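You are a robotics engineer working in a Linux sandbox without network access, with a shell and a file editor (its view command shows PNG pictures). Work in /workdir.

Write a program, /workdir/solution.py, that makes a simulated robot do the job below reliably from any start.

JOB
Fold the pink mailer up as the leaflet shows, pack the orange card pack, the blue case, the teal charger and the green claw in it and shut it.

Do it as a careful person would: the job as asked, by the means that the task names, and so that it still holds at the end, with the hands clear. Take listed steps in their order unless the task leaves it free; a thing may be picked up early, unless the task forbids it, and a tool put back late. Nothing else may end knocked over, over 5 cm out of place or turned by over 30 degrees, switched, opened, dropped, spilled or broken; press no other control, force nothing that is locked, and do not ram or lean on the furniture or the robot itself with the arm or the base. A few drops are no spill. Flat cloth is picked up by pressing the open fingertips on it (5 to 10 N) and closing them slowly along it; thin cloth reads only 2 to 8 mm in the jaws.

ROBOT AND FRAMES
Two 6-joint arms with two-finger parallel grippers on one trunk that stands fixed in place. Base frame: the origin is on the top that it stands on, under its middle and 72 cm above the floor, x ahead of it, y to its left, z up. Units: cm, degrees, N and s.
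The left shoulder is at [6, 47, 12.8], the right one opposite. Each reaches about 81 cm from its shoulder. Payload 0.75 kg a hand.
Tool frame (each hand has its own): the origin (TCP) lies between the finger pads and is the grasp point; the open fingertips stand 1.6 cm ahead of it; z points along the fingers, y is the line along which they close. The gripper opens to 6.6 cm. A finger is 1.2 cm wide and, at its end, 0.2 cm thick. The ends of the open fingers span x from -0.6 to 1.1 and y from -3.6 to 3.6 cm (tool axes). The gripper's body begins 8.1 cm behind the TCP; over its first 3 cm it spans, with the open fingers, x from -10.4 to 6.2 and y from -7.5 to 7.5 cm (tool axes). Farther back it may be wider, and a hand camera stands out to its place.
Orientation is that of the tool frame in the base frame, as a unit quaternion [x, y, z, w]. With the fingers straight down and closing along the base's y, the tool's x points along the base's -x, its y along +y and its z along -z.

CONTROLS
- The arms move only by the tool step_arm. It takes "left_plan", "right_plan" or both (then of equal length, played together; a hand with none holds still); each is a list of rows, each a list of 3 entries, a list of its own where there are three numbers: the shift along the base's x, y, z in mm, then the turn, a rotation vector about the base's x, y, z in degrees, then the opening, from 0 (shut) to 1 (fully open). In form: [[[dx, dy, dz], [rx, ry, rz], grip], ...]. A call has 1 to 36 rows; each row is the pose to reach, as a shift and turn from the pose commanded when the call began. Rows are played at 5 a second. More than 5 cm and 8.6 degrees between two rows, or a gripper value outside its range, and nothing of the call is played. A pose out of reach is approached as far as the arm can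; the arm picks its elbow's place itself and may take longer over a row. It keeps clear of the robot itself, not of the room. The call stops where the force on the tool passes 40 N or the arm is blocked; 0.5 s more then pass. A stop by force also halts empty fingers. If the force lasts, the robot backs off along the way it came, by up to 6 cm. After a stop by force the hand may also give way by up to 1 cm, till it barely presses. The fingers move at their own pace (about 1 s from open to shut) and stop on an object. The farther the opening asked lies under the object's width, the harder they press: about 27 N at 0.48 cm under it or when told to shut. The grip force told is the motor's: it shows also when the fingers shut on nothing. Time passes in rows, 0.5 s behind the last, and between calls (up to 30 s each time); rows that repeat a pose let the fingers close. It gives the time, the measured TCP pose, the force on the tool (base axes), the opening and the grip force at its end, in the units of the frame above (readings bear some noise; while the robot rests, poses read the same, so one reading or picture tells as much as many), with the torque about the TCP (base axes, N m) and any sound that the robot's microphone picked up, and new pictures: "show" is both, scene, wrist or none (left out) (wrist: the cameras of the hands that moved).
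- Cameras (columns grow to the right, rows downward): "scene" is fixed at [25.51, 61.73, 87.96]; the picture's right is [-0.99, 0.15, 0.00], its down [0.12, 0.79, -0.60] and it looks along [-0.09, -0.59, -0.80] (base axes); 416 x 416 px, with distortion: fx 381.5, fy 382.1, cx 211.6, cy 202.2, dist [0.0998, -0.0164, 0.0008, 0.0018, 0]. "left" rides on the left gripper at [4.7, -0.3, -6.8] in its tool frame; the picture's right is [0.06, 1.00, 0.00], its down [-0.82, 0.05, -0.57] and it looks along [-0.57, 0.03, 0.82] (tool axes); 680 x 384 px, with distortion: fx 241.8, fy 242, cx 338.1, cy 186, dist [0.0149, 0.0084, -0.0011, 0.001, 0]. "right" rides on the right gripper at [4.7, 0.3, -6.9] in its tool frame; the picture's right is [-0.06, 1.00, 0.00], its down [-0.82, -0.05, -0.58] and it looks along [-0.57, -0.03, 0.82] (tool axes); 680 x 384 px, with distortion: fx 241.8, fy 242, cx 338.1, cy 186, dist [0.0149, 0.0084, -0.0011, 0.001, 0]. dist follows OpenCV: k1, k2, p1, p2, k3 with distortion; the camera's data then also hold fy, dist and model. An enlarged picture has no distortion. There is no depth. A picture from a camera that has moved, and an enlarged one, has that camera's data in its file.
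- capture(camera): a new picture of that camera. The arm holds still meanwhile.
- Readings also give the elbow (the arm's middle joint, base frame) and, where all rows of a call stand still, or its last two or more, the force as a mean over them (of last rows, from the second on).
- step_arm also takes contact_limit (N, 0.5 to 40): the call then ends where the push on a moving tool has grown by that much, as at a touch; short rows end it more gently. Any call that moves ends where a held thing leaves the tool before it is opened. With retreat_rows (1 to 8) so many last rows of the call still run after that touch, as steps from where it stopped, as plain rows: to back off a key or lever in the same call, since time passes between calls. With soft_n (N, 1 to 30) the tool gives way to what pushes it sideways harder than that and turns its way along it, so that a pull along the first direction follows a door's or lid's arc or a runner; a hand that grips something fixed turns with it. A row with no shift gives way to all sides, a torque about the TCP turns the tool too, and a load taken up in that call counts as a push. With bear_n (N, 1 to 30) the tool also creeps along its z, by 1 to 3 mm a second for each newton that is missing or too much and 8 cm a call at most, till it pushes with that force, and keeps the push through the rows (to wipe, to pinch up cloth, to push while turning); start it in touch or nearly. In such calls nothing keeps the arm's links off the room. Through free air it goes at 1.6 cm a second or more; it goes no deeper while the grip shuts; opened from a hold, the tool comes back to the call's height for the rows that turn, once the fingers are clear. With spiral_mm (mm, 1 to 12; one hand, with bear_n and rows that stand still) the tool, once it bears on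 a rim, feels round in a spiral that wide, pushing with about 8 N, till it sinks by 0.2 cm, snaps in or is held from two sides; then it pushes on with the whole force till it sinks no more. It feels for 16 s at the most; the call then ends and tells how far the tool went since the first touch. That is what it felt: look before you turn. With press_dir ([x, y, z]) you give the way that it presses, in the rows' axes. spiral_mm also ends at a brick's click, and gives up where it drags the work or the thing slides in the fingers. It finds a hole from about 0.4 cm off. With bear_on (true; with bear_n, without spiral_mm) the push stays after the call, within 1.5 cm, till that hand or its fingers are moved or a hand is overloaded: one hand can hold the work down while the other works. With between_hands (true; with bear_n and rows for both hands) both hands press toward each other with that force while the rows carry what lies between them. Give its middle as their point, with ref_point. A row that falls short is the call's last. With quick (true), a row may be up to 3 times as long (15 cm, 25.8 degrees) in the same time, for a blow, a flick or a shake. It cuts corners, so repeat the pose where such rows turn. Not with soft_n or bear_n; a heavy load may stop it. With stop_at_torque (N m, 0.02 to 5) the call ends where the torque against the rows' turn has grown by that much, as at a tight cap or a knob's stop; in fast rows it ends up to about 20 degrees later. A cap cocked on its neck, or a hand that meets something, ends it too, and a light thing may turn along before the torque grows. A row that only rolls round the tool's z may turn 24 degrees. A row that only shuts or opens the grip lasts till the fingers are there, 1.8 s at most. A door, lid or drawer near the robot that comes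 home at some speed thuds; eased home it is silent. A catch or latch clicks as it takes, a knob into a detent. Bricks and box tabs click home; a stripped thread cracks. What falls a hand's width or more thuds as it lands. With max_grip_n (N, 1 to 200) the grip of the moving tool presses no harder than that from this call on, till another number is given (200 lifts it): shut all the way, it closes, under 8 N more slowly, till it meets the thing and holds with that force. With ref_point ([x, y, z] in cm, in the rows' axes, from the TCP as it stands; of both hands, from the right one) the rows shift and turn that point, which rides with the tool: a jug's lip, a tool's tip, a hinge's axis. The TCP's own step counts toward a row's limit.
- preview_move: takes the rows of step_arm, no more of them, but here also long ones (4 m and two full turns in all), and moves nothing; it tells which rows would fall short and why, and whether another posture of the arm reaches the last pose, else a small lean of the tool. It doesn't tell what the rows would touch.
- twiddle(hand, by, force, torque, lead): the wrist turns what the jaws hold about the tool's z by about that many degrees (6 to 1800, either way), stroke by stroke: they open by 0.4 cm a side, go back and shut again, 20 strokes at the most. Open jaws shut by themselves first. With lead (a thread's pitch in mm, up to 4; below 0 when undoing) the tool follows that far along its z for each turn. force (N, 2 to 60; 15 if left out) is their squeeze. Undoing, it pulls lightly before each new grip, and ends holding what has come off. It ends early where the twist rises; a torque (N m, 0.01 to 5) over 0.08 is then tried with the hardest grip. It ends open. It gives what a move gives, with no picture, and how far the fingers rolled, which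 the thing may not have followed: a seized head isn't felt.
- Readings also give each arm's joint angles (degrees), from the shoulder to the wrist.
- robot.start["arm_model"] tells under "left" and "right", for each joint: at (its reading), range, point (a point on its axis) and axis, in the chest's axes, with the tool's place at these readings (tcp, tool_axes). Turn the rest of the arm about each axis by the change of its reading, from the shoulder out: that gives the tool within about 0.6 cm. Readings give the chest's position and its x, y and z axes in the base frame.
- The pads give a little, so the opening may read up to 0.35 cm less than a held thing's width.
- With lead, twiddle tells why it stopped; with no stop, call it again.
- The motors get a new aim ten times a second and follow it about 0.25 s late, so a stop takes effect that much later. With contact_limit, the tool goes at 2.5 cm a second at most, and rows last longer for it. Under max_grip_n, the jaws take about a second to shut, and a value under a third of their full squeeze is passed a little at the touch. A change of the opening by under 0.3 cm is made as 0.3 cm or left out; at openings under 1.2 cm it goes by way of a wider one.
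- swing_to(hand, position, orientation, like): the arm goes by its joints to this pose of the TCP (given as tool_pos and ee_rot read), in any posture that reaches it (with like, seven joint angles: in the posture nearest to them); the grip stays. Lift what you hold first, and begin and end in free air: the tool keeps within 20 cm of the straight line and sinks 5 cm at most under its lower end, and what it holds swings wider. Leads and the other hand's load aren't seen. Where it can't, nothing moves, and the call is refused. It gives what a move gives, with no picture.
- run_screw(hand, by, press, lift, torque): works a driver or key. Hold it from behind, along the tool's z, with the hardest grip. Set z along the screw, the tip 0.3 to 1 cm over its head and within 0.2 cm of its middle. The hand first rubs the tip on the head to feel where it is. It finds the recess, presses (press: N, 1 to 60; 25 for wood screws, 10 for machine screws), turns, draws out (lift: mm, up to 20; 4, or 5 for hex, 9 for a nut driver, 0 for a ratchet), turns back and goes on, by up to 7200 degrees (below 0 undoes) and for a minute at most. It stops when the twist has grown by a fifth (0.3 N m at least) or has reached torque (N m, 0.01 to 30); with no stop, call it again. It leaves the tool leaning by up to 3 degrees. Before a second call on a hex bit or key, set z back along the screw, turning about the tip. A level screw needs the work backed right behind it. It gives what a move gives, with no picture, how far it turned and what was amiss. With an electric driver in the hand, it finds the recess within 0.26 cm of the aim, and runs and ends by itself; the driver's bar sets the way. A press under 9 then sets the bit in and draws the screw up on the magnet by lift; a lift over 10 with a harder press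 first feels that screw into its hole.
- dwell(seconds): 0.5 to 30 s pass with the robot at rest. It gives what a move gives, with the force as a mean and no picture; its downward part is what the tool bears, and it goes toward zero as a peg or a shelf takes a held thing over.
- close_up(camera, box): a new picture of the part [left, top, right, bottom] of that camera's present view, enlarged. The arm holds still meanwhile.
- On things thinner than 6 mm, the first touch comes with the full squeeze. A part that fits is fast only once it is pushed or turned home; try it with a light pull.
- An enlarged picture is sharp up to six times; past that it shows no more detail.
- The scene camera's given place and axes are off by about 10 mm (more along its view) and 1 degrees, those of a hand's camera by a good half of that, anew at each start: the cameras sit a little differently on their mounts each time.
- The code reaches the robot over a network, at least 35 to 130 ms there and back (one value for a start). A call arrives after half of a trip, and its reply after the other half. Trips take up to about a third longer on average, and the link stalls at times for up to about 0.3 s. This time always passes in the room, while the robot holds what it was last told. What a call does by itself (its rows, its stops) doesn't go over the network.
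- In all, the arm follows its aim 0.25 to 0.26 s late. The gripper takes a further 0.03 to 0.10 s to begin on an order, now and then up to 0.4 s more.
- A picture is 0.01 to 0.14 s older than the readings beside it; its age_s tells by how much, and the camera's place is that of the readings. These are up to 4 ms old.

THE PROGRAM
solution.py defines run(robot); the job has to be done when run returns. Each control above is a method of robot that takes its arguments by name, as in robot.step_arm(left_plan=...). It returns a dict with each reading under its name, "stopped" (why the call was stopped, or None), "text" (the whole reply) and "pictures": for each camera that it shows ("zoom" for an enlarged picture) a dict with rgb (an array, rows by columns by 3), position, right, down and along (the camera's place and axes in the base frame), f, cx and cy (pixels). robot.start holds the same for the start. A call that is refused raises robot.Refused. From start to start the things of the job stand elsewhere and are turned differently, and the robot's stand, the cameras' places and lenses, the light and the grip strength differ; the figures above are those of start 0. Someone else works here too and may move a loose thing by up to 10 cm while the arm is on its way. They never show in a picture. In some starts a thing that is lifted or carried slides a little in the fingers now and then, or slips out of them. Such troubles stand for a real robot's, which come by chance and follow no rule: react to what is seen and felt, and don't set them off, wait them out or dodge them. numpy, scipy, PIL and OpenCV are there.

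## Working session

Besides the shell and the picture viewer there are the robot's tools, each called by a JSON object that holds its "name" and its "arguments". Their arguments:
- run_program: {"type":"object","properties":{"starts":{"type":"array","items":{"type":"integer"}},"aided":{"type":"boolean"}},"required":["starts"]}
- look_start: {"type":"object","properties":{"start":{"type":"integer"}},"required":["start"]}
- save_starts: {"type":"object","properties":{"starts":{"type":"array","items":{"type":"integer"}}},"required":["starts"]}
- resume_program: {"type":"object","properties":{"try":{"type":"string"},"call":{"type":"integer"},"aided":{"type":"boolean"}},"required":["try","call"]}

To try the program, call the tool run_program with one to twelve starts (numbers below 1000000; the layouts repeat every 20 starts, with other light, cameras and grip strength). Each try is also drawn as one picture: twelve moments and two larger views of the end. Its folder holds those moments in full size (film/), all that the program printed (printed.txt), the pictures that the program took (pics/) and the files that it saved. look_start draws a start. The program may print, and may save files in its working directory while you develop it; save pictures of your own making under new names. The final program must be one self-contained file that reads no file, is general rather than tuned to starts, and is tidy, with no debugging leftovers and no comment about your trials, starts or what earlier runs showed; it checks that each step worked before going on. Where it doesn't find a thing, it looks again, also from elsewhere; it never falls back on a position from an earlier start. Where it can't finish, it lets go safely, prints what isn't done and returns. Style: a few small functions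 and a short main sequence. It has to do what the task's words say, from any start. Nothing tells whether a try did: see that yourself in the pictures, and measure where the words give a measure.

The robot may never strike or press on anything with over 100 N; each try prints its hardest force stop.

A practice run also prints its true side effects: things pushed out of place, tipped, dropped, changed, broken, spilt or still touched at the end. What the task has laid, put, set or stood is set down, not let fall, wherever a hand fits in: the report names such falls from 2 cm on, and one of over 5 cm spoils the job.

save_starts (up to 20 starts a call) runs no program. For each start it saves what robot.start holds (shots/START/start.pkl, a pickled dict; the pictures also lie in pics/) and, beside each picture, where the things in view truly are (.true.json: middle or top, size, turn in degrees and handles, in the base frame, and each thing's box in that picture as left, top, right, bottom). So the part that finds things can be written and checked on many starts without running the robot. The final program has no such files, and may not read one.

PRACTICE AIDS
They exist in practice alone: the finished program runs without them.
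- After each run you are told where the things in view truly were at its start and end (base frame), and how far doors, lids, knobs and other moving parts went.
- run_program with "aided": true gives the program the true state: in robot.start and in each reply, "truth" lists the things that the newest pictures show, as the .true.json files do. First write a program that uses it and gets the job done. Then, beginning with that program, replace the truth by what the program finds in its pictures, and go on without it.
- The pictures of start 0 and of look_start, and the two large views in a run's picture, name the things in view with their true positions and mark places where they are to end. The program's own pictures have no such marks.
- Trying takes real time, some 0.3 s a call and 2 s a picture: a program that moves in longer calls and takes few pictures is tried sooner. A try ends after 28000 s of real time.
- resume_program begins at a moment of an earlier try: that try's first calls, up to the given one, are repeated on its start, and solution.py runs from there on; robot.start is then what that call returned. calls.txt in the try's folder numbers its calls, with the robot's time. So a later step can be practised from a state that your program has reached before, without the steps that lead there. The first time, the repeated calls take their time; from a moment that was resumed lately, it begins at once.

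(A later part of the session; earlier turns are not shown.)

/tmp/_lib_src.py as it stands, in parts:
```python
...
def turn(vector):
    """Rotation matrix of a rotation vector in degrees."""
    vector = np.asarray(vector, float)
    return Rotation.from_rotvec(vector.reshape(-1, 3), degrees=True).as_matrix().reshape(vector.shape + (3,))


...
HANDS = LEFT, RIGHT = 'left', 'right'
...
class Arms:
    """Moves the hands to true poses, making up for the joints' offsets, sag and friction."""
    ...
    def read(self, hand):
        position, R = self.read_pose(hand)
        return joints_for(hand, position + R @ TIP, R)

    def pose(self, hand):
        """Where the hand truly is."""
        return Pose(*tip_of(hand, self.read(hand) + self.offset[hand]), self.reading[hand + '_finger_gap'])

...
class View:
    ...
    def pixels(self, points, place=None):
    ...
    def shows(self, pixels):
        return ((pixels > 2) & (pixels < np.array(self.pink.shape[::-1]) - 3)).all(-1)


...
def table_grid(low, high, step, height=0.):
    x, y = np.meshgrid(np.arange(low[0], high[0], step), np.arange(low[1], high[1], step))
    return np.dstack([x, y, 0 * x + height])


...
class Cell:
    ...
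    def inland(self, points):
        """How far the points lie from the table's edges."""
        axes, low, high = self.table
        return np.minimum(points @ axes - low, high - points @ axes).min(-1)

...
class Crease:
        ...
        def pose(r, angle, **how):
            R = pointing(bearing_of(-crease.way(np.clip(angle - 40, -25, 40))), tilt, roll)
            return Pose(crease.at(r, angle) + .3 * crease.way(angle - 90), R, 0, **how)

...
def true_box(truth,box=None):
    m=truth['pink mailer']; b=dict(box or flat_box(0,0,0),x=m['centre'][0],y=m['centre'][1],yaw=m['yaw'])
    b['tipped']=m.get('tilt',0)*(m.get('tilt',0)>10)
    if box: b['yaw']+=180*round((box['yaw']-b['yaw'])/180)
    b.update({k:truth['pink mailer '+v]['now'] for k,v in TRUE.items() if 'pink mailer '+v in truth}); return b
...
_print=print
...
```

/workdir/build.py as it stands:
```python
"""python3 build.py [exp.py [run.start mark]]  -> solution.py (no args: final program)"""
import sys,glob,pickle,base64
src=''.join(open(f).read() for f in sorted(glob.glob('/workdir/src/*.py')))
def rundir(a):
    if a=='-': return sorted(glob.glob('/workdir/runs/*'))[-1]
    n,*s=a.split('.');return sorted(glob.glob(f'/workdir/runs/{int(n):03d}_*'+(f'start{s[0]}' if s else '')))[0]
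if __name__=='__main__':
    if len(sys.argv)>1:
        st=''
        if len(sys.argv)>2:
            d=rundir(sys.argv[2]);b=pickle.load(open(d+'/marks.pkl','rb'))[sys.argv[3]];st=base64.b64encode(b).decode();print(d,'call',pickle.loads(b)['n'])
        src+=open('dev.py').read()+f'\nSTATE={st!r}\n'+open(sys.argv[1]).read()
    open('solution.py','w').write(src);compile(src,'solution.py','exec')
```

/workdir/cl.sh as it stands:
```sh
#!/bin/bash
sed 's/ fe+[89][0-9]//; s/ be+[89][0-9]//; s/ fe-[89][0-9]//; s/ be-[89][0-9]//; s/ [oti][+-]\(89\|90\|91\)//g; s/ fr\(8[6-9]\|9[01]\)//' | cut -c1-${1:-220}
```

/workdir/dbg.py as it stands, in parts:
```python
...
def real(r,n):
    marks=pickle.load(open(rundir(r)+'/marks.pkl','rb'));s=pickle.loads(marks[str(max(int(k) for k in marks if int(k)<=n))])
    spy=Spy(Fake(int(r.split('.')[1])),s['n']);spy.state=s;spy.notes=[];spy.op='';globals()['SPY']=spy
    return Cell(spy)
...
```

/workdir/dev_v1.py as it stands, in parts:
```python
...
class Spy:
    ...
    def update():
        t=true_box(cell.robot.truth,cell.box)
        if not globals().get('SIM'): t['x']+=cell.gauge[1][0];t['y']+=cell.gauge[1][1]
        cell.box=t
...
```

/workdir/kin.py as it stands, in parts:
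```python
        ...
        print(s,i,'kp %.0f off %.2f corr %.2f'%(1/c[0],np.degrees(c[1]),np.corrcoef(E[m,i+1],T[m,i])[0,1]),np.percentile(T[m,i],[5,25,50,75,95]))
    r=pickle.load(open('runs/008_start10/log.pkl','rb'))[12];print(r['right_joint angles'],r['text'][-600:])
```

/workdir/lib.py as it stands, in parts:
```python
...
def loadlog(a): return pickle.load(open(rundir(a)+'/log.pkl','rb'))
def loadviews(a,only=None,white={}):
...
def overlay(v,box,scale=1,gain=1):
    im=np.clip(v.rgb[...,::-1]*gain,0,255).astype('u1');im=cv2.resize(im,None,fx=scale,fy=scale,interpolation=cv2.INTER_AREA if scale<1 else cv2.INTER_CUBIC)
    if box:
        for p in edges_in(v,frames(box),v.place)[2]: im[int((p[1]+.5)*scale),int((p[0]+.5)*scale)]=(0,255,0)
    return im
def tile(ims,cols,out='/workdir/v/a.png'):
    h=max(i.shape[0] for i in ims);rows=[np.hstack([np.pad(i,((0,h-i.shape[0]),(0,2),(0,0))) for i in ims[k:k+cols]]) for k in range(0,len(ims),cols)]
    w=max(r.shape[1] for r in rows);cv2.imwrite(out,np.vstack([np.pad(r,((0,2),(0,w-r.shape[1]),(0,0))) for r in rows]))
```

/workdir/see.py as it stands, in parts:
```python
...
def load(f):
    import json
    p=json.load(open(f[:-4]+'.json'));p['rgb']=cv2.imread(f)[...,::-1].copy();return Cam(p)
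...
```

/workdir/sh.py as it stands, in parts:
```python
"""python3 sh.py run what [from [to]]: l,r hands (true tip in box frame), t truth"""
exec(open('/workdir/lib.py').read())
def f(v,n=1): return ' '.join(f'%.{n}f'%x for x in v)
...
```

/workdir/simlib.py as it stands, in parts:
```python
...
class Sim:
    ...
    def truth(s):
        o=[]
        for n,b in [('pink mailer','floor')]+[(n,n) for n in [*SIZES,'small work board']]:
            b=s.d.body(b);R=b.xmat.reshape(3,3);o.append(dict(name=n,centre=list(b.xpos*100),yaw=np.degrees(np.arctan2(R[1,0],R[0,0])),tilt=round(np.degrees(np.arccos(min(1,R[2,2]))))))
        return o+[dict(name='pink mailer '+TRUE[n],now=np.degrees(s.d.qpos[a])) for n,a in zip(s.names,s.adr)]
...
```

View /workdir/v/a.png

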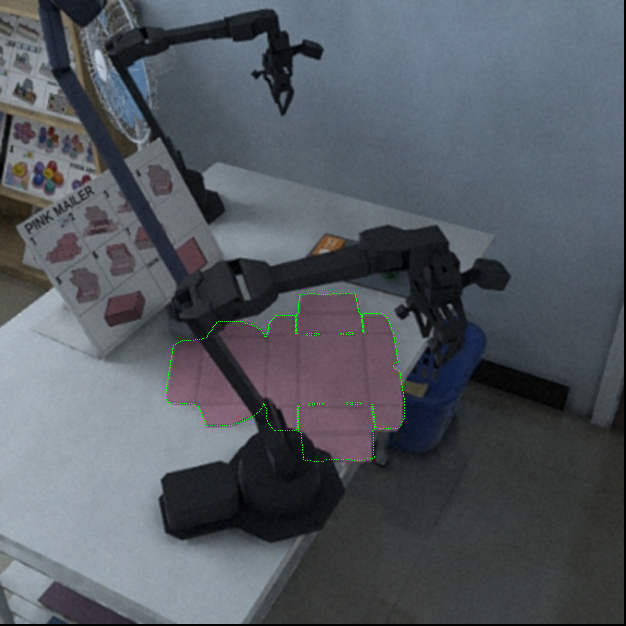

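```bash
cd /workdir && python3 - <<'E'
exec(open('/workdir/lib.py').read())
L=loadlog('46.86')
for e in L:
    if e['n'] in (84,101,118,137,154,366,367,368): _print(e['n'],e['tag'],e['text'][:330].replace('\n',' | '),np.round(e['right_joint angles']),np.degrees(e['aim']['right'][0]).round(),np.degrees(e['offset']['right']).round(1),e['right_wrist_force'])
E
python3 sh.py 46.86 lr 78 179 | ./cl.sh
```

```text
84 fr r clock: 181.4 | left_tool_pos: [20.56, -13.73, 1.76] | left_ee_rot: [-0.169, 0.957, -0.228, 0.067] | left_wrist_force: [-0.3, 0.7, 3.1] | left_ft_torque: [0.24, 0.12, 0.05] | left_finger_gap: 0.0 | left_grasp_force: 19.0 | left_joint angles: [78.7, 44.9, 0.0, 65.4, -9.9, 43.5, 104.3] | left_elbow: [10.99, 22.1, 29.91] | right_tool_pos: [26.73, -27 [ 13.   8.   0. 136.  54.  62. -48.] [ 11.   1. 132.  50.  70. -42.] [-0.4 -0.1 -0.3  1.5 -0.4 -0.4] [6.4, -11.1, 12.3]
101 fr r clock: 215.4 | left_tool_pos: [20.56, -13.54, 1.75] | left_ee_rot: [-0.163, 0.956, -0.234, 0.065] | left_wrist_force: [0.0, 0.2, 3.8] | left_ft_torque: [0.3, 0.13, 0.04] | left_finger_gap: 0.0 | left_grasp_force: 17.7 | left_joint angles: [78.5, 44.0, 0.0, 67.2, -9.6, 41.7, 103.4] | left_elbow: [10.99, 22.39, 30.21] | right_tool_pos: [26.15, -26. [ 18.   5.   0. 137.  50.  57. -41.] [ 16.  -2. 133.  46.  65. -34.] [-0.4 -0.1 -0.3  1.5 -0.4 -0.4] [-0.7, 3.8, 0.5]
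118 fr r clock: 253.5 | left_tool_pos: [20.66, -13.45, 1.74] | left_ee_rot: [-0.164, 0.956, -0.234, 0.067] | left_wrist_force: [0.8, 1.3, 1.9] | left_ft_torque: [0.24, 0.13, 0.06] | left_finger_gap: 0.0 | left_grasp_force: 19.6 | left_joint angles: [78.5, 43.9, 0.0, 67.5, -10.0, 41.7, 103.8] | left_elbow: [10.99, 22.4, 30.31] | right_tool_pos: [25.4, -27. [ 14.   8.   0. 138.  55.  62. 130.] [ 11.  -0. 134.  51.  69. 138.] [-0.4 -0.1 -0.3  1.5 -0.4 -0.4] [0.5, 3.1, -0.4]
137 slide r clock: 309.1 | left_tool_pos: [32.18, -2.92, 1.85] | left_ee_rot: [0.901, 0.359, 0.118, 0.211] | left_wrist_force: [-4.8, 10.2, 0.4] | left_ft_torque: [-0.03, -0.05, -0.02] | left_finger_gap: 0.0 | left_grasp_force: 17.1 | left_joint angles: [66.8, 34.2, 0.0, 85.3, -21.3, 37.2, -55.5] | left_elbow: [14.6, 27.0, 34.29] | right_tool_pos: [10.78, -2 [ 64.  16.   0. 127.  11.  80. -79.] [ 66.  19. 123.  -5.  83. -95.] [-0.4 -0.1 -0.3  1.5 -0.4 -0.4] [1.3, -2.5, 5.7]
154 fr r clock: 343.6 | left_tool_pos: [19.58, -14.52, 1.71] | left_ee_rot: [-0.093, 0.967, -0.234, 0.048] | left_wrist_force: [0.0, 2.1, 2.0] | left_ft_torque: [0.08, 0.06, 0.01] | left_finger_gap: 0.0 | left_grasp_force: 16.6 | left_joint angles: [78.3, 45.5, 0.0, 64.4, -3.7, 42.6, 91.4] | left_elbow: [11.21, 22.0, 29.6] | right_tool_pos: [29.29, -25.28 [ 19.  20.   0. 117.  42.  76. -50.] [ 17.  15. 113.  41.  82. -46.] [-0.4 -0.1 -0.3  1.5 -0.4 -0.4] [-7.3, 1.0, 0.6]
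366  clock: 893.7 | left_tool_pos: [32.29, 47.08, 25.2] | left_ee_rot: [0.028, 0.998, 0.016, 0.052] | left_wrist_force: [1.0, -1.4, -6.1] | left_ft_torque: [0.05, -0.16, -0.04] | left_finger_gap: 6.59 | left_grasp_force: 0.1 | left_joint angles: [1.1, -22.0, 0.0, 107.8, -1.7, 88.3, -2.2] | left_elbow: [0.28, 47.1, 42.91] | right_tool_pos: [11.78, -18. [ 79. -24.   0. 114.  -1.  73.   0.] [ 79. -24. 114.   0.  72.  -0.] [-0.4 -0.1 -0.3  1.5 -0.4 -0.4] [0.0, 2.2, -2.1]
367  clock: 896.5 | left_tool_pos: [32.25, 47.09, 25.34] | left_ee_rot: [0.028, 0.998, 0.015, 0.053] | left_wrist_force: [2.0, -0.9, -5.6] | left_ft_torque: [0.06, -0.21, -0.04] | left_finger_gap: 6.59 | left_grasp_force: 0.0 | left_joint angles: [1.1, -22.1, 0.0, 107.6, -1.7, 88.5, -2.2] | left_elbow: [0.21, 47.11, 42.8] | right_tool_pos: [32.06, -47 [  0. -22.   0. 109.  -1.  88.   0.] [  0. -22. 108.   0.  88.   0.] [-0.4 -0.1 -0.3  1.5 -0.4 -0.4] [-6.1, 0.0, -6.7]
368  clock: 901.9 | left_tool_pos: [32.21, 47.08, 25.49] | left_ee_rot: [0.027, 0.998, 0.015, 0.055] | left_wrist_force: [5.5, -1.2, -1.6] | left_ft_torque: [0.06, -0.1, 0.03] | left_finger_gap: 6.59 | left_grasp_force: 0.1 | left_joint angles: [1.0, -22.3, 0.0, 107.5, -1.6, 88.6, -2.2] | left_elbow: [0.1, 47.11, 42.78] | right_tool_pos: [25.55, -4.56 [  60.   47.    0.   34.   15.  126. -113.] [  76.   68.   11.   21.  137. -144.] [-0.4 -0.1 -0.3  1.5 -0.4 -0.4] [-5.6, -10.5, -0.8]
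80 fr l  |l 2.7 1.9 0.2 e -0.1 0.1 -0.2 F 1 7 11 g0.0|r -0.4 -32.4 23.6 e 0.0 -0.1 0.1 F -5 2 -4 g6.6
83 fr r  |l 2.7 1.8 0.2 e -0.2 0.3 -0.2 F -1 2 15 g0.0|r 2.9 -11.9 3.1 e -0.0 0.4 -4.3 F 3 -2 5 g6.6
84 fr r stopped in row 12 (right hand): the force on the tool passed its limit |l 2.7 1.8 0.2 e -0.2 0.3 -0.2 F 0 1 3 g0.0|r 2.9 -11.5 2.7 e 0.0 0.7 -4.7 F 1 -13 12 g6.6
85 fr r  |l 2.7 1.9 0.2 e -0.0 -0.0 0.0 F -1 -6 1 g0.0|r 2.9 -11.5 2.7 e -0.1 -0.0 -0.0 F 2 5 0 g6.5
86 fr r  |l 2.7 1.9 0.2 e -0.0 -0.0 0.0 F -1 -5 1 g0.0|r 2.8 -15.5 8.5 e -0.2 -0.3 -0.1 F -2 2 -9 g6.6
87 fr r  |l 2.7 1.9 0.2 e -0.0 -0.0 0.0 F -3 -15 -0 g0.0|r 2.8 -15.5 8.6 e -0.1 -0.3 -0.1 F 0 2 -7 g6.6
88 fr r  |l 2.6 4.2 6.3 e -0.1 0.2 -0.6 F -5 -18 -2 g0.0|r 2.8 -15.6 8.7 e -0.1 -0.3 -0.0 F 1 1 -6 g6.6
89 fr r  |l 2.6 4.6 6.3 e -0.0 0.6 -0.6 F 4 17 -2 g0.0|r 2.8 -15.6 8.7 e -0.1 -0.3 -0.0 F 1 1 -7 g6.6
90 fr r  |l 2.6 4.6 6.3 e -0.0 -0.0 0.0 F 3 11 -1 g0.0|r 2.4 -15.5 8.8 e -0.5 -0.2 0.2 F -1 1 -8 g6.6
98 fr l  |l 2.7 1.9 0.2 e -0.1 0.1 -0.2 F -1 -0 13 g0.0|r -0.4 -32.7 23.6 e 0.1 -0.1 0.1 F -4 2 -5 g6.6
101 fr r stopped in row 14 (right hand): the force on the tool passed its limit |l 2.7 1.9 0.2 e -0.1 0.1 -0.2 F 0 0 4 g0.0|r 2.7 -10.7 2.5 e -0.0 1.1 -4.7 F 1 4 1 g6.5
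102 fr r  |l 2.7 2.0 0.2 e -0.0 -0.0 0.0 F 1 -1 2 g0.0|r 2.7 -10.6 2.5 e 0.0 -0.0 -0.0 F 2 3 0 g6.5
103 fr r  |l 2.7 1.9 0.2 e -0.0 -0.0 0.0 F 1 -1 1 g0.0|r 2.7 -14.2 8.6 e 0.0 -0.3 -0.1 F -0 2 -8 g6.6
104 fr r  |l 2.7 1.9 0.2 e 0.0 -0.0 0.0 F -0 -0 0 g0.0|r 2.7 -14.2 8.6 e 0.1 -0.3 -0.1 F 0 1 -7 g6.6
105 fr r  |l 2.7 4.3 6.3 e -0.0 0.2 -0.5 F -4 -18 -2 g0.0|r 2.8 -14.3 8.7 e 0.1 -0.3 0.0 F 2 1 -6 g6.6
106 fr r  |l 2.7 4.7 6.3 e 0.0 0.6 -0.5 F 3 16 -1 g0.0|r 2.8 -14.3 8.7 e 0.1 -0.3 0.0 F 2 -0 -6 g6.6
107 fr r  |l 2.7 4.7 6.4 e -0.0 -0.0 0.0 F 3 12 -0 g0.0|r 2.4 -14.2 8.9 e -0.3 -0.2 0.2 F -2 1 -7 g6.6
115 fr l  |l 2.9 1.9 0.2 e -0.0 0.1 -0.2 F -3 -12 14 g0.0|r -0.1 -32.7 23.5 e 0.2 0.0 0.1 F -4 2 -4 g6.6
118 fr r stopped in row 14 (right hand): the force on the tool passed its limit |l 2.9 1.9 0.2 e 0.0 0.1 -0.2 F 1 1 2 g0.0|r 2.6 -10.6 2.8 e -0.2 1.5 -4.7 F 2 3 -0 g6.5
119 fr r  |l 2.9 1.9 0.2 e 0.0 -0.0 0.0 F -0 -0 1 g0.0|r 2.6 -10.6 2.8 e 0.0 -0.0 0.0 F 1 3 -0 g6.5
120 fr r  |l 2.9 1.9 0.2 e 0.0 -0.0 0.0 F -1 -1 0 g0.0|r 2.7 -14.6 8.6 e 0.1 -0.3 -0.0 F -1 2 -8 g6.6
121 fr r  |l 2.9 1.8 0.2 e -0.0 -0.0 -0.0 F 2 3 0 g0.0|r 2.7 -14.7 8.7 e 0.1 -0.3 0.0 F -0 2 -8 g6.6
122 fr r  |l 2.8 4.3 6.2 e -0.0 0.3 -0.6 F -3 -12 -4 g0.0|r 2.8 -14.8 8.8 e 0.2 -0.3 0.1 F 1 0 -7 g6.6
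123 fr r  |l 2.9 4.7 6.0 e 0.0 0.7 -0.8 F 3 16 -1 g0.0|r 2.8 -14.8 8.8 e 0.2 -0.3 0.1 F 0 1 -6 g6.6
124 fr r  |l 2.9 4.7 6.0 e -0.0 -0.0 0.0 F 3 15 -3 g0.0|r 2.4 -14.7 8.9 e -0.2 -0.2 0.3 F -1 2 -7 g6.6
134 slide l  |l 21.2 -0.2 0.1 e -0.1 0.1 -0.2 F 2 -15 15 g0.0|r -0.3 -33.0 23.5 e 0.1 -0.1 0.0 F -5 2 -3 g6.6
136 slide r  |l 21.2 -0.2 0.1 e -0.1 0.2 -0.2 F 3 -12 15 g0.0|r -13.7 -0.3 0.3 e -0.0 -0.0 -0.1 F 5 3 21 g0.0
137 slide r stopped in row 22 (right hand): the force on the tool passed its limit |l 20.9 1.2 0.2 e 1.2 -9.8 -0.2 F 4 11 0 g0.0|r -13.8 -0.7 0.4 e -2.8 5.1 -0.1 F -1 -3 6 g0.0
138 slide r  |l 20.9 1.2 0.3 e -0.0 -0.0 0.0 F 3 10 0 g0.0|r -13.8 -0.7 0.4 e -0.0 0.0 0.0 F -2 -2 4 g0.0
139 slide r  |l 20.8 3.3 6.4 e 0.0 -0.0 -0.5 F -5 -15 -2 g0.0|r -13.8 -0.7 0.4 e -0.0 0.0 0.0 F -1 -1 2 g0.0
140 slide r  |l 20.8 3.4 6.4 e 0.0 -0.0 -0.5 F -5 -14 -3 g0.0|r -13.8 -0.7 0.4 e -0.0 -0.0 -0.0 F -0 1 -2 g0.0
141 slide r  |l 20.7 3.4 6.4 e 0.0 0.0 -0.5 F -5 -11 -3 g0.0|r -10.3 -0.7 6.5 e 0.1 -0.0 -0.0 F -2 -0 -7 g0.0
142 slide r  |l 20.9 3.9 6.2 e 0.2 0.5 -0.6 F 5 10 -3 g0.0|r -10.3 -0.7 6.5 e 0.1 -0.0 0.0 F -2 -0 -7 g0.0
143 slide r  |l 20.9 3.9 6.3 e -0.0 -0.0 0.0 F 4 11 -2 g0.0|r -10.6 -0.8 6.9 e -0.2 -0.2 0.4 F -4 -1 -4 g0.0
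151 fr l  |l 2.8 1.9 0.2 e 0.0 0.2 -0.2 F -5 -2 13 g0.0|r -10.9 -29.5 23.7 e 0.1 -0.2 0.3 F -3 3 -4 g6.6
154 fr r stopped in row 14 (right hand): the force on the tool passed its limit |l 2.7 1.8 0.2 e 0.1 0.2 -0.2 F 1 1 2 g0.0|r 2.5 -10.9 2.8 e -0.2 1.3 -4.6 F -4 6 1 g6.5
155 fr r  |l 2.7 1.8 0.2 e 0.0 -0.0 0.0 F 1 1 0 g0.0|r 2.5 -10.9 2.8 e -0.0 -0.0 -0.0 F -5 4 0 g6.5
156 fr r  |l 2.7 1.8 0.2 e -0.0 -0.0 0.0 F 0 1 -0 g0.0|r 2.6 -15.2 8.5 e 0.0 -0.5 -0.2 F -1 1 -7 g6.6
157 fr r  |l 2.7 1.8 0.2 e -0.0 -0.0 -0.0 F -5 -9 -1 g0.0|r 2.7 -15.2 8.5 e 0.0 -0.5 -0.1 F -1 2 -8 g6.6
158 fr r  |l 3.9 4.0 6.2 e 0.1 0.3 -0.6 F -7 -13 -4 g0.0|r 2.7 -15.3 8.6 e 0.1 -0.6 -0.0 F 1 1 -6 g6.6
159 fr r  |l 4.0 4.4 6.1 e 0.2 0.6 -0.8 F 8 13 -2 g0.0|r 2.7 -15.3 8.6 e 0.1 -0.6 -0.0 F 1 -0 -6 g6.6
160 fr r  |l 4.0 4.4 6.1 e -0.0 -0.0 0.0 F 9 12 -2 g0.0|r 2.4 -15.2 8.8 e -0.2 -0.5 0.2 F -4 3 -3 g6.6
168 fr l  |l 2.8 1.6 0.5 e 0.1 -0.0 -0.2 F 0 7 14 g0.0|r -11.3 -29.6 23.7 e -0.1 -0.2 0.2 F -3 4 -4 g6.6
171 fr r  |l 2.8 1.6 0.5 e 0.2 -0.0 -0.2 F -1 2 16 g0.0|r 2.8 -11.5 2.9 e 0.0 0.4 -4.2 F 2 -2 4 g6.6
172 fr r  |l 2.9 1.6 0.5 e 0.2 -0.0 -0.2 F -1 2 17 g0.0|r 2.7 -11.9 7.1 e -0.1 -0.0 -0.0 F -9 5 -1 g6.6
173 fr r  |l 2.8 1.5 7.8 e 0.2 -0.1 0.1 F 0 1 -7 g0.0|r 2.7 -12.0 7.1 e -0.0 -0.1 -0.0 F -8 5 1 g6.6
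```

```bash
cd /workdir && cat > t16.py <<'E'
exec(open('/workdir/dbg.py').read())
r=sys.argv[1];ns=[int(a) for a in sys.argv[2:]]
cell=real(r,ns[-1]+1)
V=loadviews(r,only=ns);ims=[]
g=table_grid((-26,-70),(74,70),.3);E=g[abs(cell.inland(g))<.1]
for v in V:
    im=overlay(v,v.e['box'],1,1.3)
    for p in v.pixels(E):
        if v.shows(p): cv2.circle(im,(int(p[0]),int(p[1])),1,(0,0,255))
    ims.append(im)
tile(ims,2)
E
python3 t16.py 46.86 75 76 77
```

```text
(no output)
```

View /workdir/v/a.png

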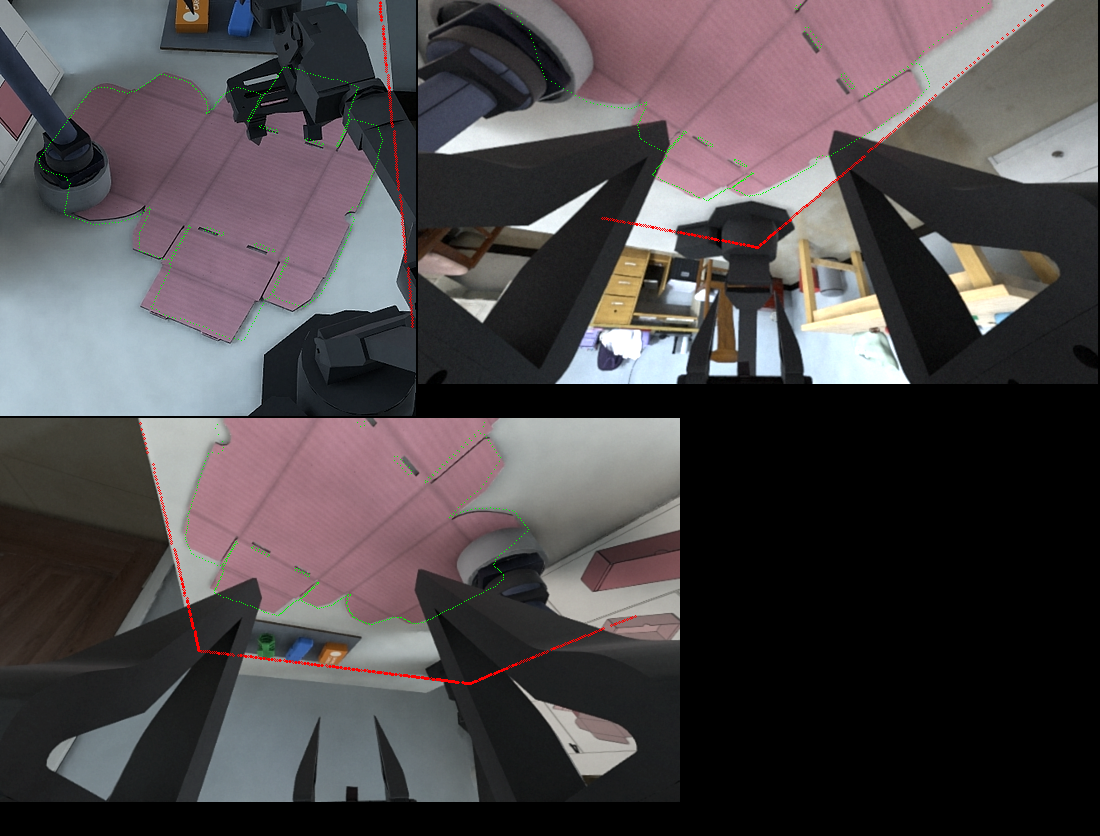

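```bash
cd /workdir && for s in 83 85 89 96; do python3 no.py 46.$s | cut -c1-900; done
```

```text
46.83  S64(19,-7,114) E0.3,0.4,1
64 FRONT: S(21,-9,154)lr#9~-1.9 <69 stopped in row 7 (right hand): the force on > L80(20,-8,116) S(22,-12,146)lr#9~-1.8 L93(22,-12,144) P0.31l4,170 L106 fr=21
106 FRONT: S(22,-10,144)r#9 L117 P0.24l2,214 L139 fr=87 fe+=-14 fe-=-14
139 BACK EAR-: P0.14r0,157 L152 be-=21
152 BACK EAR-: P0.03r0,125 L174 be-=90
174 BACK EAR+: S(24,-4,184)l#9 L185 P0.21r0,158 L200 be+=23
200 BACK EAR+: S(20,-10,263)l#17~0.9 L212(20,-9,252) P0.64r14,108 L234 be+=89
234 BACK: P0.15r5,8 L256 ba=40?
256 FRONT EAR-: P0.43l1,5 L278 fe-=90
278 FRONT EAR+: S(23,-15,113)r#29 L290 P0.04l0,3 L312 fe+=91
312 LOCKING A SIDE:
312 OUTER-: P0.23r0,15 L327 o-=18? S(21,-11,222)r#23 L338 P0.15l5,3 G342 ba=91 L357(21,-11,222) o-=90 t-=90 i-=90
357 LOCKING A SIDE:
357 OUTER+: S(23,-7,302)r#17 L368 P0.02r0,2 L383 o+=18? S(14,-9,421)r#25 L394(14,-9,419) P0.25l3,116 L412 o+=90? t+=90(84) i+=90?
412 ORANGE CARD PACK: S(18,1,480)r L425 P0.00l1, L446 {o -4.0 1.0 1.3 89 t0}
446 BLUE CASE: P0.00l0, L469 {o -4.0 1.0 1.3 89 t0|b 4.9 0.8 1.3 89 t0}
469 MAKING ROOM: P0.00l2, L481 {o -5.8 1.1 1.3 86 t0|b 6.8 1.0 1.3 93 t0}
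481 TEAL CHARGER: P0.00l2, L510 {o -5.8 1.1 1.3 86 t0|b 6.8 1.0 1.3 93 t0|t -0.3 0.2 1.4 0 t0}
510 MAKING ROOM: P0.00l2, L522 {o -6.0 1.2 1.3 86 t0|b 6.9 1.0 1.3 93 t0|t -1.8 0.3 1.4 176 t0}
522 GREEN CLAW: P0.00l1, L545 {o -6.0 1.1 1.3 86 t0|b 6.9 1.0 1.3 93 t0|t -1.8 0.3 1.4 176 t0|g 2.0 0.9 2.1 92 t1}
545 WING+: S(22,-9,420)r L554 P0.42l4,3 L575 w+=90
575 WING-: S(20,-3,601)r#35 L585(19,-6,589) fr=124? S(17,-4,599) <585 neither hand can slide the mailer> L593(19,-6,589) S(17,-4,599) <593 neither hand can slide the mailer> L601(19,-6,589) S(17,-4,599) <601 neither hand can slide the mailer> L608(19,-6,589) S(17,-4,599) <608 neither hand can slide the mailer> L615(20,-6,589) S(18,-4,599) <615 neither hand can slide the mailer> L622(20,-6,589) S(18,-4,599) <622 neither hand can slide the mailer> L629(20,-6,589) S(20,-14,629) <629 neither hand can slide the mailer> L636(20,-6,589) S(18,-4,599) <636 neither hand can slide the mailer> L643(20,-6,589) <643 folding the wing- did not work. Not done: sh>
46.85  S62(18,-19,65) E0.4,0.2,1
62 FRONT: S(16,-21,75)lr#9 L74 P0.22r0,198 L87(16,-21,73) fr=20
87 FRONT: P0.75r13,271 L109(16,-21,71) fr=90 fe+=-23 t-=90(0) i-=90? fe-=-23
109 BACK EAR-: S(24,-11,131)r L120 P0.11r0,161 L133 be-=22
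133 BACK EAR-: P0.08r7,124 L155 be-=90
155 BACK EAR+: S(17,-23,61)r#15 L166 P0.06l3,130 L179 be+=21
179 BACK EAR+: P0.03l0,238 L201 be+=90
201 BACK: S(17,-11,230)r#34 L213(16,-13,220) i-=92(0) S(12,-11,240)l#9 L224 t-=0 i-=0 S(12,-17,239)r#9~-0.0 L236 P1.68r2,8 <242 stopped in row 6 (right hand): the force on > L253 P2.19r3,4 L275 ba=39?
275 FRONT EAR-: S(10,-15,230)r#9 L286 P0.27l1,4 L308 fe-=90
308 FRONT EAR+: S(24,-17,471)r#31 L320(20,-24,381) S(28,-14,491)r#23 L331 P0.06l0,3 L353 fe+=92
353 LOCKING A SIDE:
353 OUTER+: S(22,-21,450)r#9 L364 P0.29l3,0 L379 o+=19? S(23,-15,470)r#9 L390 P1.52l5,4 L430(24,-14,468) ba=46 o+=50 t+=50(35) i+=50(64) S(28,-10,488)r#9 L441 P0.82l3,2 L483 P0.88l3,2 <490 the inner wall has caught on something> L499(30,-7,501) E1.3,1.6,-0 ti=41 fr=81 t+=45(16) i+=47(75) L507(27,-13,484) fr=90? P1.64l4,4 <514 the inner wall has caught on something> L523 E1.0,0.7,0 ti=26 L531 P2.05l3,4 L565 t+=50(29) S(24,-12,466)r#9 L576 P1.51l4,4 L614 S(16,-15,467)r#11 L625 P1.94l5,4 <632 the inner wall has caught on something> L641(18,-15,464) E1.8,0.6,0 ti=38 t+=49(17) i+=52(83) L649 P2.40l3,2 <656 refused: row 1 steps farther than a row can;> L667 E1.7,0.6,1 <667 locking a side did not work. Not done: fold >
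46.89  S63(14,-24,59) E-0.7,0.1,1
63 FRONT: S(16,-24,79)lr#9 L76(15,-23,76) P0.29r0,199 L89 fr=17
89 FRONT: S(19,-23,75)r#9 L100 P0.24r5,308 L122 fr=87 fe+=-18(-13) fe-=1(-13)
122 BACK EAR+: P0.38l3,169 L135 be+=23
135 BACK EAR+: P0.22l5,238 L157 be+=89
157 BACK EAR-: S(22,-9,134)r#15 L168 fe-=-13? S(22,-7,133)r#9 L179 P0.11r0,156 L192 be-=22
192 BACK EAR-: P0.03r0,129 L214 be-=91
214 BACK: S(12,-18,253)r#22 L225(12,-18,228) S(12,-18,248)r#9 L236 P2.15r5,4 L258 ba=40
258 FRONT EAR-: S(8,-12,227)r#9 L270 P0.10l1,4 L293 fe-=90
293 FRONT EAR+: S(24,-16,477)r#7 L306(10,-17,256) S(22,-17,466)r#25 L316(18,-26,375) S(24,-16,475)r#21 L326 P0.03l0,3 L348 fe+=92
348 LOCKING A SIDE:
348 OUTER+: S(29,-13,486)r#9 L359 P0.64l1,1 L374 o+=18? S(25,-15,476)r#9 L385 P1.75l5,4 L423 o+=50 t+=49(36) i+=50(65) S(25,-13,476)r#9 L434 P1.03l5,4 L475 S(25,-11,486)r#9 L486 P0.97l3,4 L526 P1.55l3,4 L555 t+=52(26) i+=53(77) P1.70l3,4 <562 the inner wall has caught on something> L571 t+=49(10) i+=50(86) S(16,-15,467)r#11 L582 P1.32l5,4 L616(17,-14,471) t+=48(23) i+=49(74) P2.24l5,4 L653 S(23,-10,481)r#9 L664 P1.94l3,2 L697(23,-10,484) E1.0,1.3,1 ti=47 <697 locking a side did not work. Not done: fold >
46.96  S63(15,-22,37) E-0.1,-0.1,-0
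63 FRONT: S(17,-22,77)lr#9 L74(17,-21,63) S(17,-21,73)lr#9 L87 P0.23r0,198 L100 fr=21
100 FRONT: P0.78r3,271 L122(16,-21,70) fr=88 fe+=-16 t-=89(0) i-=89? fe-=-15
122 BACK EAR+: P0.22l3,130 L135 be+=21
135 BACK EAR+: P0.08l1,238 L157 be+=89
157 BACK EAR-: S(24,-11,129)r L168 t-=0? i-=0? P0.11r0,161 L181 be-=22
181 BACK EAR-: P0.29r14,163 L203 be-=92
203 BACK: P2.32r30,121 L225(24,-11,132) ba=20 li=-6 S(24,-7,132)r#9 L236 P1.00r28,121 L258 ba=39
258 FRONT EAR-: S(19,-11,132)r#9 L269 P0.03r2,5 L291 fe-=89
291 FRONT EAR+: S(25,-15,122)r#9 L302 P0.06l0,3 L324 fe+=92
324 LOCKING A SIDE:
324 OUTER+: S(21,-21,92)r#9 L335 P0.35l3,0 L350 tu=-9? o+=19 S(23,-15,111)r#9 L361 tu=-6(0) P1.87l5,4 L379(24,-15,109) ba=92? o+=89 t+=90 i+=90(85)
379 LOCKING A SIDE:
379 OUTER-: P0.17r0,15 L394 o-=18 S(22,-11,119)r#9 L403 P0.26r0,121 L422 o-=90? t-=90(83) i-=90?
422 ORANGE CARD PACK: S(18,1,119)r L435 P0.00l2, L458 {o -4.1 0.5 1.3 90 t0}
458 BLUE CASE: P0.00l2, L483 {o -4.1 0.5 1.3 90 t0|b 4.7 0.6 1.3 90 t0}
483 MAKING ROOM: P0.00l2, L497 {o -6.1 0.6 1.3 87 t0|b 6.4 0.8 1.3 95 t0}
497 TEAL CHARGER: P0.64r1, L523 {o -6.1 0.6 1.3 87 t0|b 6.4 0.8 1.3 95 t0|t -0.3 -0.7 1.4 0 t0}
523 MAKING ROOM: P0.00l2, L537 {o -6.1 0.6 1.3 87 t0|b 6.6 0.8 1.3 95 t0|t -1.7 -0.6 1.4 177 t0}
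537 GREEN CLAW: S(18,-7,100)r#9 L550 P0.25r1, L573 {o -6.1 0.7 1.3 87 t0|b 6.7 0.7 1.3 94 t0|t -1.8 -0.7 1.4 177 t0|g 2.6 0.0 2.1 89 t0}
573 WING+: S(26,-13,69)r#9 L583 P0.56l4,3 L604(25,-13,68) w+=90
604 WING-: S(13,-7,238)r#35 L615 P1.37l3,2 L636 w-=90
636 TUCK: S(32,-19,407)l#4 L647(17,-7,257) S(31,-19,407)r#26 L660(27,-16,382) S(31,-22,402)r#9 L670 P0.07r5,3 L693 tu=63
693 LID: P0.02r0,3 L717 li=85(91) tu=84? P0.41r0,3 L739 S(27,-18,353)r#11 <743 stopped in row 6 (right hand): the force on > L754(31,-22,403) S(29,-16,343)r <758 stopped in row 6 (right hand): the force on > L769(31,-22,404) S(27,-18,354)r#11 <773 stopped in row 6 (right hand): the force on > L784(31,-21,403) S(21,-9,473)r#15 <788 stopped in row 6 (right hand): the force on > L799(31,-21,403) S(19,-7,343)r#15 <803 stopped in row 6 (right hand): the force on > L814(32,-21,404) S(22,-3,494)r#19 <818 stopped in row 6 (right hand): the force on > L829(32,-21,404) <829 folding the lid did not work. Not done: shut>
```

```bash
cd /workdir && for s in 82 84 94 98 99; do python3 no.py 46.$s | grep -E '<|P.*P|^46|S.*S.*S' | cut -c1-500; done; python3 sh.py 46.81 lrta 343 362 | ./cl.sh
```

```text
46.82  S64(19,-8,117) E0.1,-0.1,-0
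206 BACK: P0.13r2,8 <212 stopped in row 27 (right hand): the force on> L223(19,-9,249) ba=23?
279 OUTER-: P0.20r0,15 G283 L294 E0.7,0.2,-0 ti=22 o-=18? L302 E0.7,0.3,-0 L310 E0.7,0.2,-0 L318 S(21,-10,231)r#23 L329(19,-9,233) E-0.3,0.4,-0 L337 E-0.4,0.4,-0 L345 P0.24l5,3 L365 ba=91? o-=90 t-=90(82) i-=90(97)
365 OUTER+: S(24,-3,292)l#6 L376(20,-8,257) S(24,-10,297)r#9 L386 P0.02r0,2 L401 o+=18 S(14,-8,418)r#25 L411 P0.26l3,116 L431 o+=90? t+=87 i+=87?
431 ORANGE CARD PACK: S(22,2,478)l L443 i+=90 P0.00l1, L464 {o -4.2 0.3 1.3 90 t0}
464 BLUE CASE: P0.00l0, L487 {o -4.2 0.3 1.3 90 t0|b 4.7 0.7 1.3 90 t0}
46.84  S63(17,-26,47) E-0.4,-0.3,-1
278 FRONT EAR+: S(22,-16,471)r#8 L291(8,-18,265) S(24,-16,475)r#24 L301(18,-26,379) S(24,-14,479)r#21 L311 P0.06l0,3 L333 fe+=92
333 OUTER-: P0.05r0,15 L348 o-=17? S(26,-12,479)r#9 L359 P1.66r2,5 L378 ba=91 o-=90? t-=90 i-=90?
378 OUTER+: S(14,-18,439)r L389 P0.05l3,0 L404 o+=19? S(12,-13,440)r#9 L415 P0.76l4,122 L433 o+=89 t+=90 i+=90
433 ORANGE CARD PACK: S(17,1,479)r#15 L446 P0.00l2, L468 {o -4.4 0.6 1.3 90 t0}
468 BLUE CASE: P0.00l2, L492 {o -4.4 0.6 1.3 90 t0|b 4.6 0.7 1.3 90 t0}
505 TEAL CHARGER: P0.00l2, put r 37 7 tilt24 P0.00l2, L543 {o -6.4 0.7 1.3 88 t0|b 6.2 0.8 1.3 93 t0|t -0.7 1.4 1.4 0 t0}
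556 GREEN CLAW: P0.00l2, put r 37 7 tilt24 P0.00l2, L594 {o -6.5 0.7 1.3 87 t0|b 6.4 0.8 1.3 93 t0|t -2.2 1.5 1.4 177 t0|g 1.9 0.9 2.1 92 t0}
669 TUCK: S(31,-20,764)l#5 L680(18,-8,616) S(32,-20,766)r#26 L691(27,-17,740) S(31,-21,760)r#9 L702 P0.25r5,1 L724 tu=63
46.94  S63(14,-19,48) E-0.3,-0.2,-1
301 OUTER+: P0.99l5,1 L316 o+=18? S(24,-13,110)r#9 L327(24,-14,112) P1.47l5,4 L345(25,-14,110) ba=91 o+=90 t+=90 i+=90
345 OUTER-: P0.03r0,15 L360 E-0.1,-0.6,-1 o-=16 S(23,-10,120)r#9 L370 P0.26r0,121 L390(24,-9,105) o-=90? t-=90(84) i-=90?
390 ORANGE CARD PACK: S(18,1,125)r#11 L403 E0.1,-0.3,-1 P0.00l2, L424 E0.1,-0.3,-1 {o -4.0 0.4 1.3 90 t0}
459 TEAL CHARGER: P0.00l2, <468 the teal charger could not be picked up> L477 E0.1,-0.4,-1 P0.43l2, put r 38 7 tilt32 P0.43l2, L514 E0.1,-0.3,-1 {o -6.0 0.5 1.3 87 t0|b 6.5 0.8 1.3 94 t0|t -0.4 1.7 1.4 0 t0}
526 GREEN CLAW: P0.19l2, put r 36 9 tilt32 P0.00l2, L563 E0.1,-0.3,-1 {o -6.2 0.6 1.3 87 t0|b 6.7 0.8 1.3 95 t0|t -1.8 1.7 1.4 177 t0|g 2.2 0.6 2.1 89 t0}
593 WING-: S(14,-8,238)r#33 L603(15,-9,217) S(15,-9,237)l#9 L614(15,-9,235) S(13,-7,235)l#9 L625 P0.97l3,2 L647 w-=92
647 TUCK: S(31,-20,404)l#4 L658(16,-9,244) S(30,-19,404)l#3 L669(18,-10,253) S(30,-20,403)r#29 L681(27,-19,394) P0.39r1,1 L703 E-0.2,-0.6,-1 tu=63
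46.98  S62(24,-20,20) E-0.3,-0.0,-0
96 BACK EAR-: P0.26r3,171 <102 stopped in row 14 (right hand): the force on> L113 P0.63r3,62 <119 stopped in row 14 (right hand): the force on> L130 S(14,-24,-1)r#11 L141 P0.19r0,173 L156 be-=21
328 OUTER-: P0.35r0,19 L343 o-=17? S(27,-10,-242)r#9 L354 P0.83r2,5 L374 ba=91 o-=90? t-=57(87) i-=57?
374 OUTER+: S(19,-21,-281)r#11 L384 t-=90 i-=90 P0.00l3,0 L398 o+=19? S(13,-11,-282)r#11 L409 P0.43l4,122 L429 o+=89 t+=84(92) i+=84
429 ORANGE CARD PACK: S(17,1,-243)r L442 P0.00l2, L465 {o -4.2 0.4 1.3 90 t0}
465 BLUE CASE: P0.00l2, L490 {o -4.2 0.4 1.3 90 t0|b 4.6 0.5 1.3 90 t0}
504 TEAL CHARGER: P0.15l2, put r 36 15 tilt40 P0.00l2, L543 {o -6.0 0.6 1.3 87 t0|b 6.6 0.6 1.3 94 t0|t -0.3 1.4 1.4 0 t0}
46.99  S62(13,-28,59) E0.5,-0.2,0
230 BACK: <230 no place on the table suits this step> L239 <239 no place on the table suits this step> L246 <246 no place on the table suits this step> L253 <253 no place on the table suits this step> L260 <260 no place on the table suits this step> L267 <267 no place on the table suits this step> L274 S(11,-18,97)r L285 P3.34r28,128 L307(11,-18,99) ba=33
307 FRONT EAR+: <307 no place on the table suits this step> L316 S(44,0,239)r#35 L328 P0.35r0,7 L350 fe+=94
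383 OUTER-: <383 no place on the table suits this step> L392 <392 no place on the table suits this step> L399 <399 no place on the table suits this step> L406 <406 no place on the table suits this step> L413 S(18,-14,119)r#9 L424 P1.10r3,15 L440 o-=17? S(24,-18,218)r#21 L451 P1.13l5,3 G455 ba=91 L471(24,-18,218) o-=90 t-=90 i-=90
471 OUTER+: S(12,-12,198)r L482 P0.33r4,2 L498 o+=16 <498 no place on the table suits this step> L507 <507 no place on the table suits this step> L514 <514 no place on the table suits this step> L521 S(23,-10,328)r#29 L532 P2.39r2,116 L553 o+=90? t+=90(83) i+=90(96)
553 ORANGE CARD PACK: S(17,-12,227)r#20~0.8 L566(17,-13,232) P0.53l4, L589 {o -4.1 0.2 1.3 89 t0}
758 WING-: <758 no place on the table suits this step> L766 S(20,-22,-85)r#31 L776(20,-21,-83) P0.48l1,7 L798 w-=90
344   |l 12.5 2.4 23.1 e -0.2 0.1 0.3 F 6 -1 -1 g6.6|r -34.7 7.5 23.4 e 0.1 -0.1 -0.0 F 4 9 -9 g6.6 ba42 M27.4 -11.7 -250
345   |l 10.3 7.1 10.0 e -0.1 -0.0 0.2 F 18 -4 -4 g4.0|r -34.8 7.5 23.5 e -0.0 -0.1 0.0 F 4 6 -7 g6.6 ba42 M27.4 -11.7 -250
346 laso l  |l 10.4 3.0 3.0 e 0.1 0.0 -0.3 F 14 3 10 g0.2|r -34.9 7.4 23.6 e -0.0 -0.1 0.1 F 2 5 -4 g6.6 ba89 M27.3 -11.7 -250
348   |l 10.4 3.0 3.0 e 0.1 -0.0 -0.3 F 8 1 9 g0.2|r -28.0 -1.3 0.9 e -0.0 -0.0 0.1 F -0 -1 6 g0.0 ba89 M27.3 -11.7 -250
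349 laso r  |l 10.4 2.8 3.0 e 0.1 -0.1 -0.3 F 5 1 10 g0.2|r -9.7 -0.9 4.6 e 1.1 0.1 2.5 F -1 5 1 g4.2 t-100 i-14 M27.3 -11.6 -249
350 laso r  |l 10.4 2.9 3.0 e 0.1 -0.1 -0.3 F 4 0 10 g0.2|r -10.3 -1.0 2.8 e 0.5 -0.1 0.7 F 8 -8 7 g1.6 t-77 i-92 M27.4 -11.5 -249
351 laso r  |l 10.4 2.9 3.0 e 0.1 -0.0 -0.3 F 5 1 10 g0.2|r -10.6 -0.9 3.0 e 0.2 -0.1 0.1 F 1 -2 -9 g0.9 t-77 i-104 M27.4 -11.5 -249
352 laso r  |l 10.5 3.0 3.0 e 0.1 -0.0 -0.3 F 3 1 10 g0.2|r -10.5 -1.0 2.8 e 0.1 0.2 -0.2 F 2 -1 12 g0.9 t-77 i-103 M27.3 -11.7 -250
353 laso r  |l 10.5 3.0 3.0 e 0.1 -0.0 -0.3 F 4 1 10 g0.2|r -10.5 -1.0 2.7 e 0.1 0.2 -0.1 F 5 -6 25 g0.9 t-80 i-100 M27.3 -11.7 -250 heard: click, click
354 laso r  |l 10.5 3.0 3.0 e 0.1 -0.0 -0.3 F 3 0 11 g0.2|r -10.5 -1.2 2.0 e 0.1 0.0 0.1 F 1 -3 6 g2.4 t-81 i-98 M27.3 -11.7 -250
355 laso r  |l 11.1 3.0 2.9 e -0.0 -0.1 -0.4 F 4 1 8 g0.4|r -9.1 -1.1 9.9 e 0.4 0.3 -0.7 F 3 -1 -16 g0.0 o+9 t-81 i-98 M27.5 -12.5 -251 tilt9
356 laso r  |l 11.0 -0.7 8.2 e -0.0 -0.0 0.3 F 1 1 -6 g4.0|r -9.4 -0.9 10.6 e 0.3 0.1 0.0 F 1 -1 -6 g0.0 t-80 i-99 M27.7 -12.2 -250 tilt7
357   |l 11.5 2.1 25.6 e 0.1 -0.1 0.0 F -3 -1 5 g6.6|r -9.4 -0.8 10.8 e 0.3 0.1 0.2 F 2 -4 -5 g0.0 ba90 t-80 i-99 M27.8 -12.2 -250 tilt8
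358   |l 24.2 19.7 25.4 e 0.1 -0.0 -0.2 F 1 -1 3 g6.6|r 7.3 26.2 25.9 e 0.1 0.0 0.3 F 2 2 5 g6.6  M40.3 -27.3 -273 heard: thud
```

```bash
cd /workdir && cat > an14.py <<'E'
"""rolls: top/inner per call"""
exec(open('/workdir/lib.py').read())
A=Arms.__new__(Arms)
for d in sorted(glob.glob(f'runs/0{sys.argv[1]}_start*')):
    L=pickle.load(open(d+'/log.pkl','rb'));truth={};o='';k=0
    notes={int(l.split()[0]):l.split()[1:] for l in open(d+'/notes.txt') if ' plan ' in l}
    for e in L:
        truth.update({t['name']:t for t in e.get('truth',[])})
        if e['tag'].startswith('laso') and 'left_tool_pos' in e:
            h=[h for h in HANDS if h[0]==e['tag'][-1]][0];A.reading=e;A.offset=e['offset'];b=true_box(truth,e['box']);p=A.pose(h)
            x=(p.tip-[b['x'],b['y'],0])@turn(b['yaw']*Z);s='+' if x[0]>0 else '-'
            if b['top'+s]+b['inner'+s]<20 : continue
            if not o: o='%s %d %s %s:'%(d.split('start')[1],e['n'],s,' '.join(notes[max(n for n in notes if n<=e['n'])][1:]));h0=h
            if h==h0: o+=' %.0f/%.0f'%(b['top'+s],b['inner'+s])+'*'*str(e.get('heard')).count('click')+('T%d'%truth['pink mailer']['tilt'] if truth['pink mailer']['tilt'] else '');last=x
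        elif o and e['call']=='close_up':
            k+=1
            if k<3: _print(o[:170])
            o=''
E
python3 an14.py 46; python3 an14.py 44
```

```text
81 349 - 0.43 r p [0] h [5]: 100/14 77/92 77/104 77/103 80/100** 81/98 81/98T9 80/99T7
82 351 - 0.24 l p [5] h [3]: 97/13 75/97 70/110T1 70/110 70/110 71/109 81/100** 80/99 82/97 82/97
82 414 - 0.26 l p [3] h [116]: 82/97
83 344 - 0.15 l p [5] h [3]: 99/12 81/87 70/110T1 70/110 74/106 80/100** 81/98 88/91 88/91
83 397 - 0.25 l p [3] h [116]: 88/91
84 365 - 1.66 r p [2] h [5]: 100/14 79/90 71/109T1 72/108 77/103 80/100** 80/99 92/88 91/88
84 418 - 0.76 l p [4] h [122]: 91/88
85 396 + 1.52 l p [5] h [4]: 67/46 66/110 65/111 65/115T1 65/115 65/115 65/115 66/114 66/114 65/107T1 66/114 66/114 66/114 66/114 66/114 65/106T1 66/114 66/114 67/113 65/
85 447 + 0.82 l p [3] h [2]: 39/86 40/84 58/120 58/120 59/121T1 60/120 60/120 60/119 62/118 62/117 60/111T1 60/120T1 60/119 61/119 61/119 62/118 60/112T1 60/120 60/119 61
89 391 + 1.75 l p [5] h [4]: 69/41 69/111 68/112T1 68/112 68/112 68/112 68/112 65/104T1 66/114T1 66/114 66/114 66/114 67/113 65/103T1 66/114T2 66/114 66/113 67/113 68/112
89 440 + 1.03 l p [5] h [4]: 62/116 62/116 62/118T1 62/118 62/118 62/118 66/113 59/112T1 60/120T1 60/119 61/119 61/118 64/116 62/110T1 61/118T1 61/118 62/118 64/116 61/11
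94 333 + 1.47 l p [5] h [4]: 99/14 77/93 69/111T2 73/107 82/99** 82/97 93/86 93/86
94 373 + 0.26 r p [0] h [121]: 93/86
96 367 + 1.87 l p [5] h [4]: 98/13 83/84 71/109T1 74/107 80/100** 80/99 94/85 94/85
96 407 + 0.26 r p [0] h [121]: 94/85
98 360 - 0.83 r p [2] h [5]: 98/14 74/98 73/107T1 74/106 74/106 75/105 80/100** 80/99 87/92 87/93
98 412 - 0.43 l p [4] h [122]: 87/93
99 457 - 1.13 l p [5] h [3]: 98/9 79/90 77/104T2 77/104 78/103 78/103 84/97** 84/96 92/87 92/87
99 536 - 2.39 r p [2] h [116]: 92/88
60 403 - 0.13 r p [2] h [3]: 72/41 79/90 70/110T1 71/109 73/107 75/105 82/98** 82/98 94/85 94/85
60 468 - 0.32 l p [3] h [116]: 94/86
61 335 - 0.39 r p [1] h [5]: 14/99 32/133 47/127T1 38/128 56/124T1 58/121 59/120 60/119 60/119 52/118 54/124 59/120 60/120 60/119 53/118 58/122T1 59/121 60/120 61/119 61/
61 368 - 0.70 r p [1] h [3]: 34/101 40/96 34/74 32/70T18 32/70T19 32/70T19 32/70T21
62 347 - 0.14 l p [5] h [3]: 23/91 41/129 56/123T1 58/121 59/120 60/120 60/119 61/119 54/116 58/122 59/121 59/120 60/120 60/119 53/117 54/123 59/120 60/120 61/119 61/119 
62 387 - 0.64 l p [5] h [3]: -3/140 -2/145T1 20/105 16/83 16/83T18 16/83T21 16/83T21 16/83T21
63 338 - 0.17 l p [5] h [3]: 13/104 30/133 46/127T1 36/130 56/123T1 59/121 60/120 60/119 60/119 52/118 56/122 59/120 60/119 61/119 62/118 52/115 58/122 59/120 60/120 60/1
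63 372 - 0.64 l p [5] h [3]: 53/123 58/121T1 60/120 60/119 61/119 60/119 49/117 58/122 60/120 60/119 61/119 61/119 50/118 54/123T1 60/120 60/119 61/119 48/115 58/122T1 60
68 333 - 0.19 l p [5] h [3]: 68/48 80/88 72/108T1 73/107 80/100 80/100** 80/99 83/96 83/96
68 414 - 0.71 r p [2] h [116]: 83/96
69 415 + 1.43 l p [5] h [4]: 96/18 80/88 69/111T2 71/109 74/106 80/100** 81/98 88/92 88/92
69 467 + 0.25 r p [0] h [121]: 88/92
71 396 - 0.19 r p [0] h [5]: 65/42 76/95 70/110T1 70/110 81/100** 80/99 81/98 81/98
71 464 - 0.41 l p [4] h [122]: 81/98
78 344 - 0.82 r p [2] h [5]: 79/34 69/110 70/110 43/62 42/60 42/60 42/60 42/60
78 362 - 0.84 r p [1] h [5]: 38/96 58/101 43/62 41/60 41/60 41/60 41/60
```

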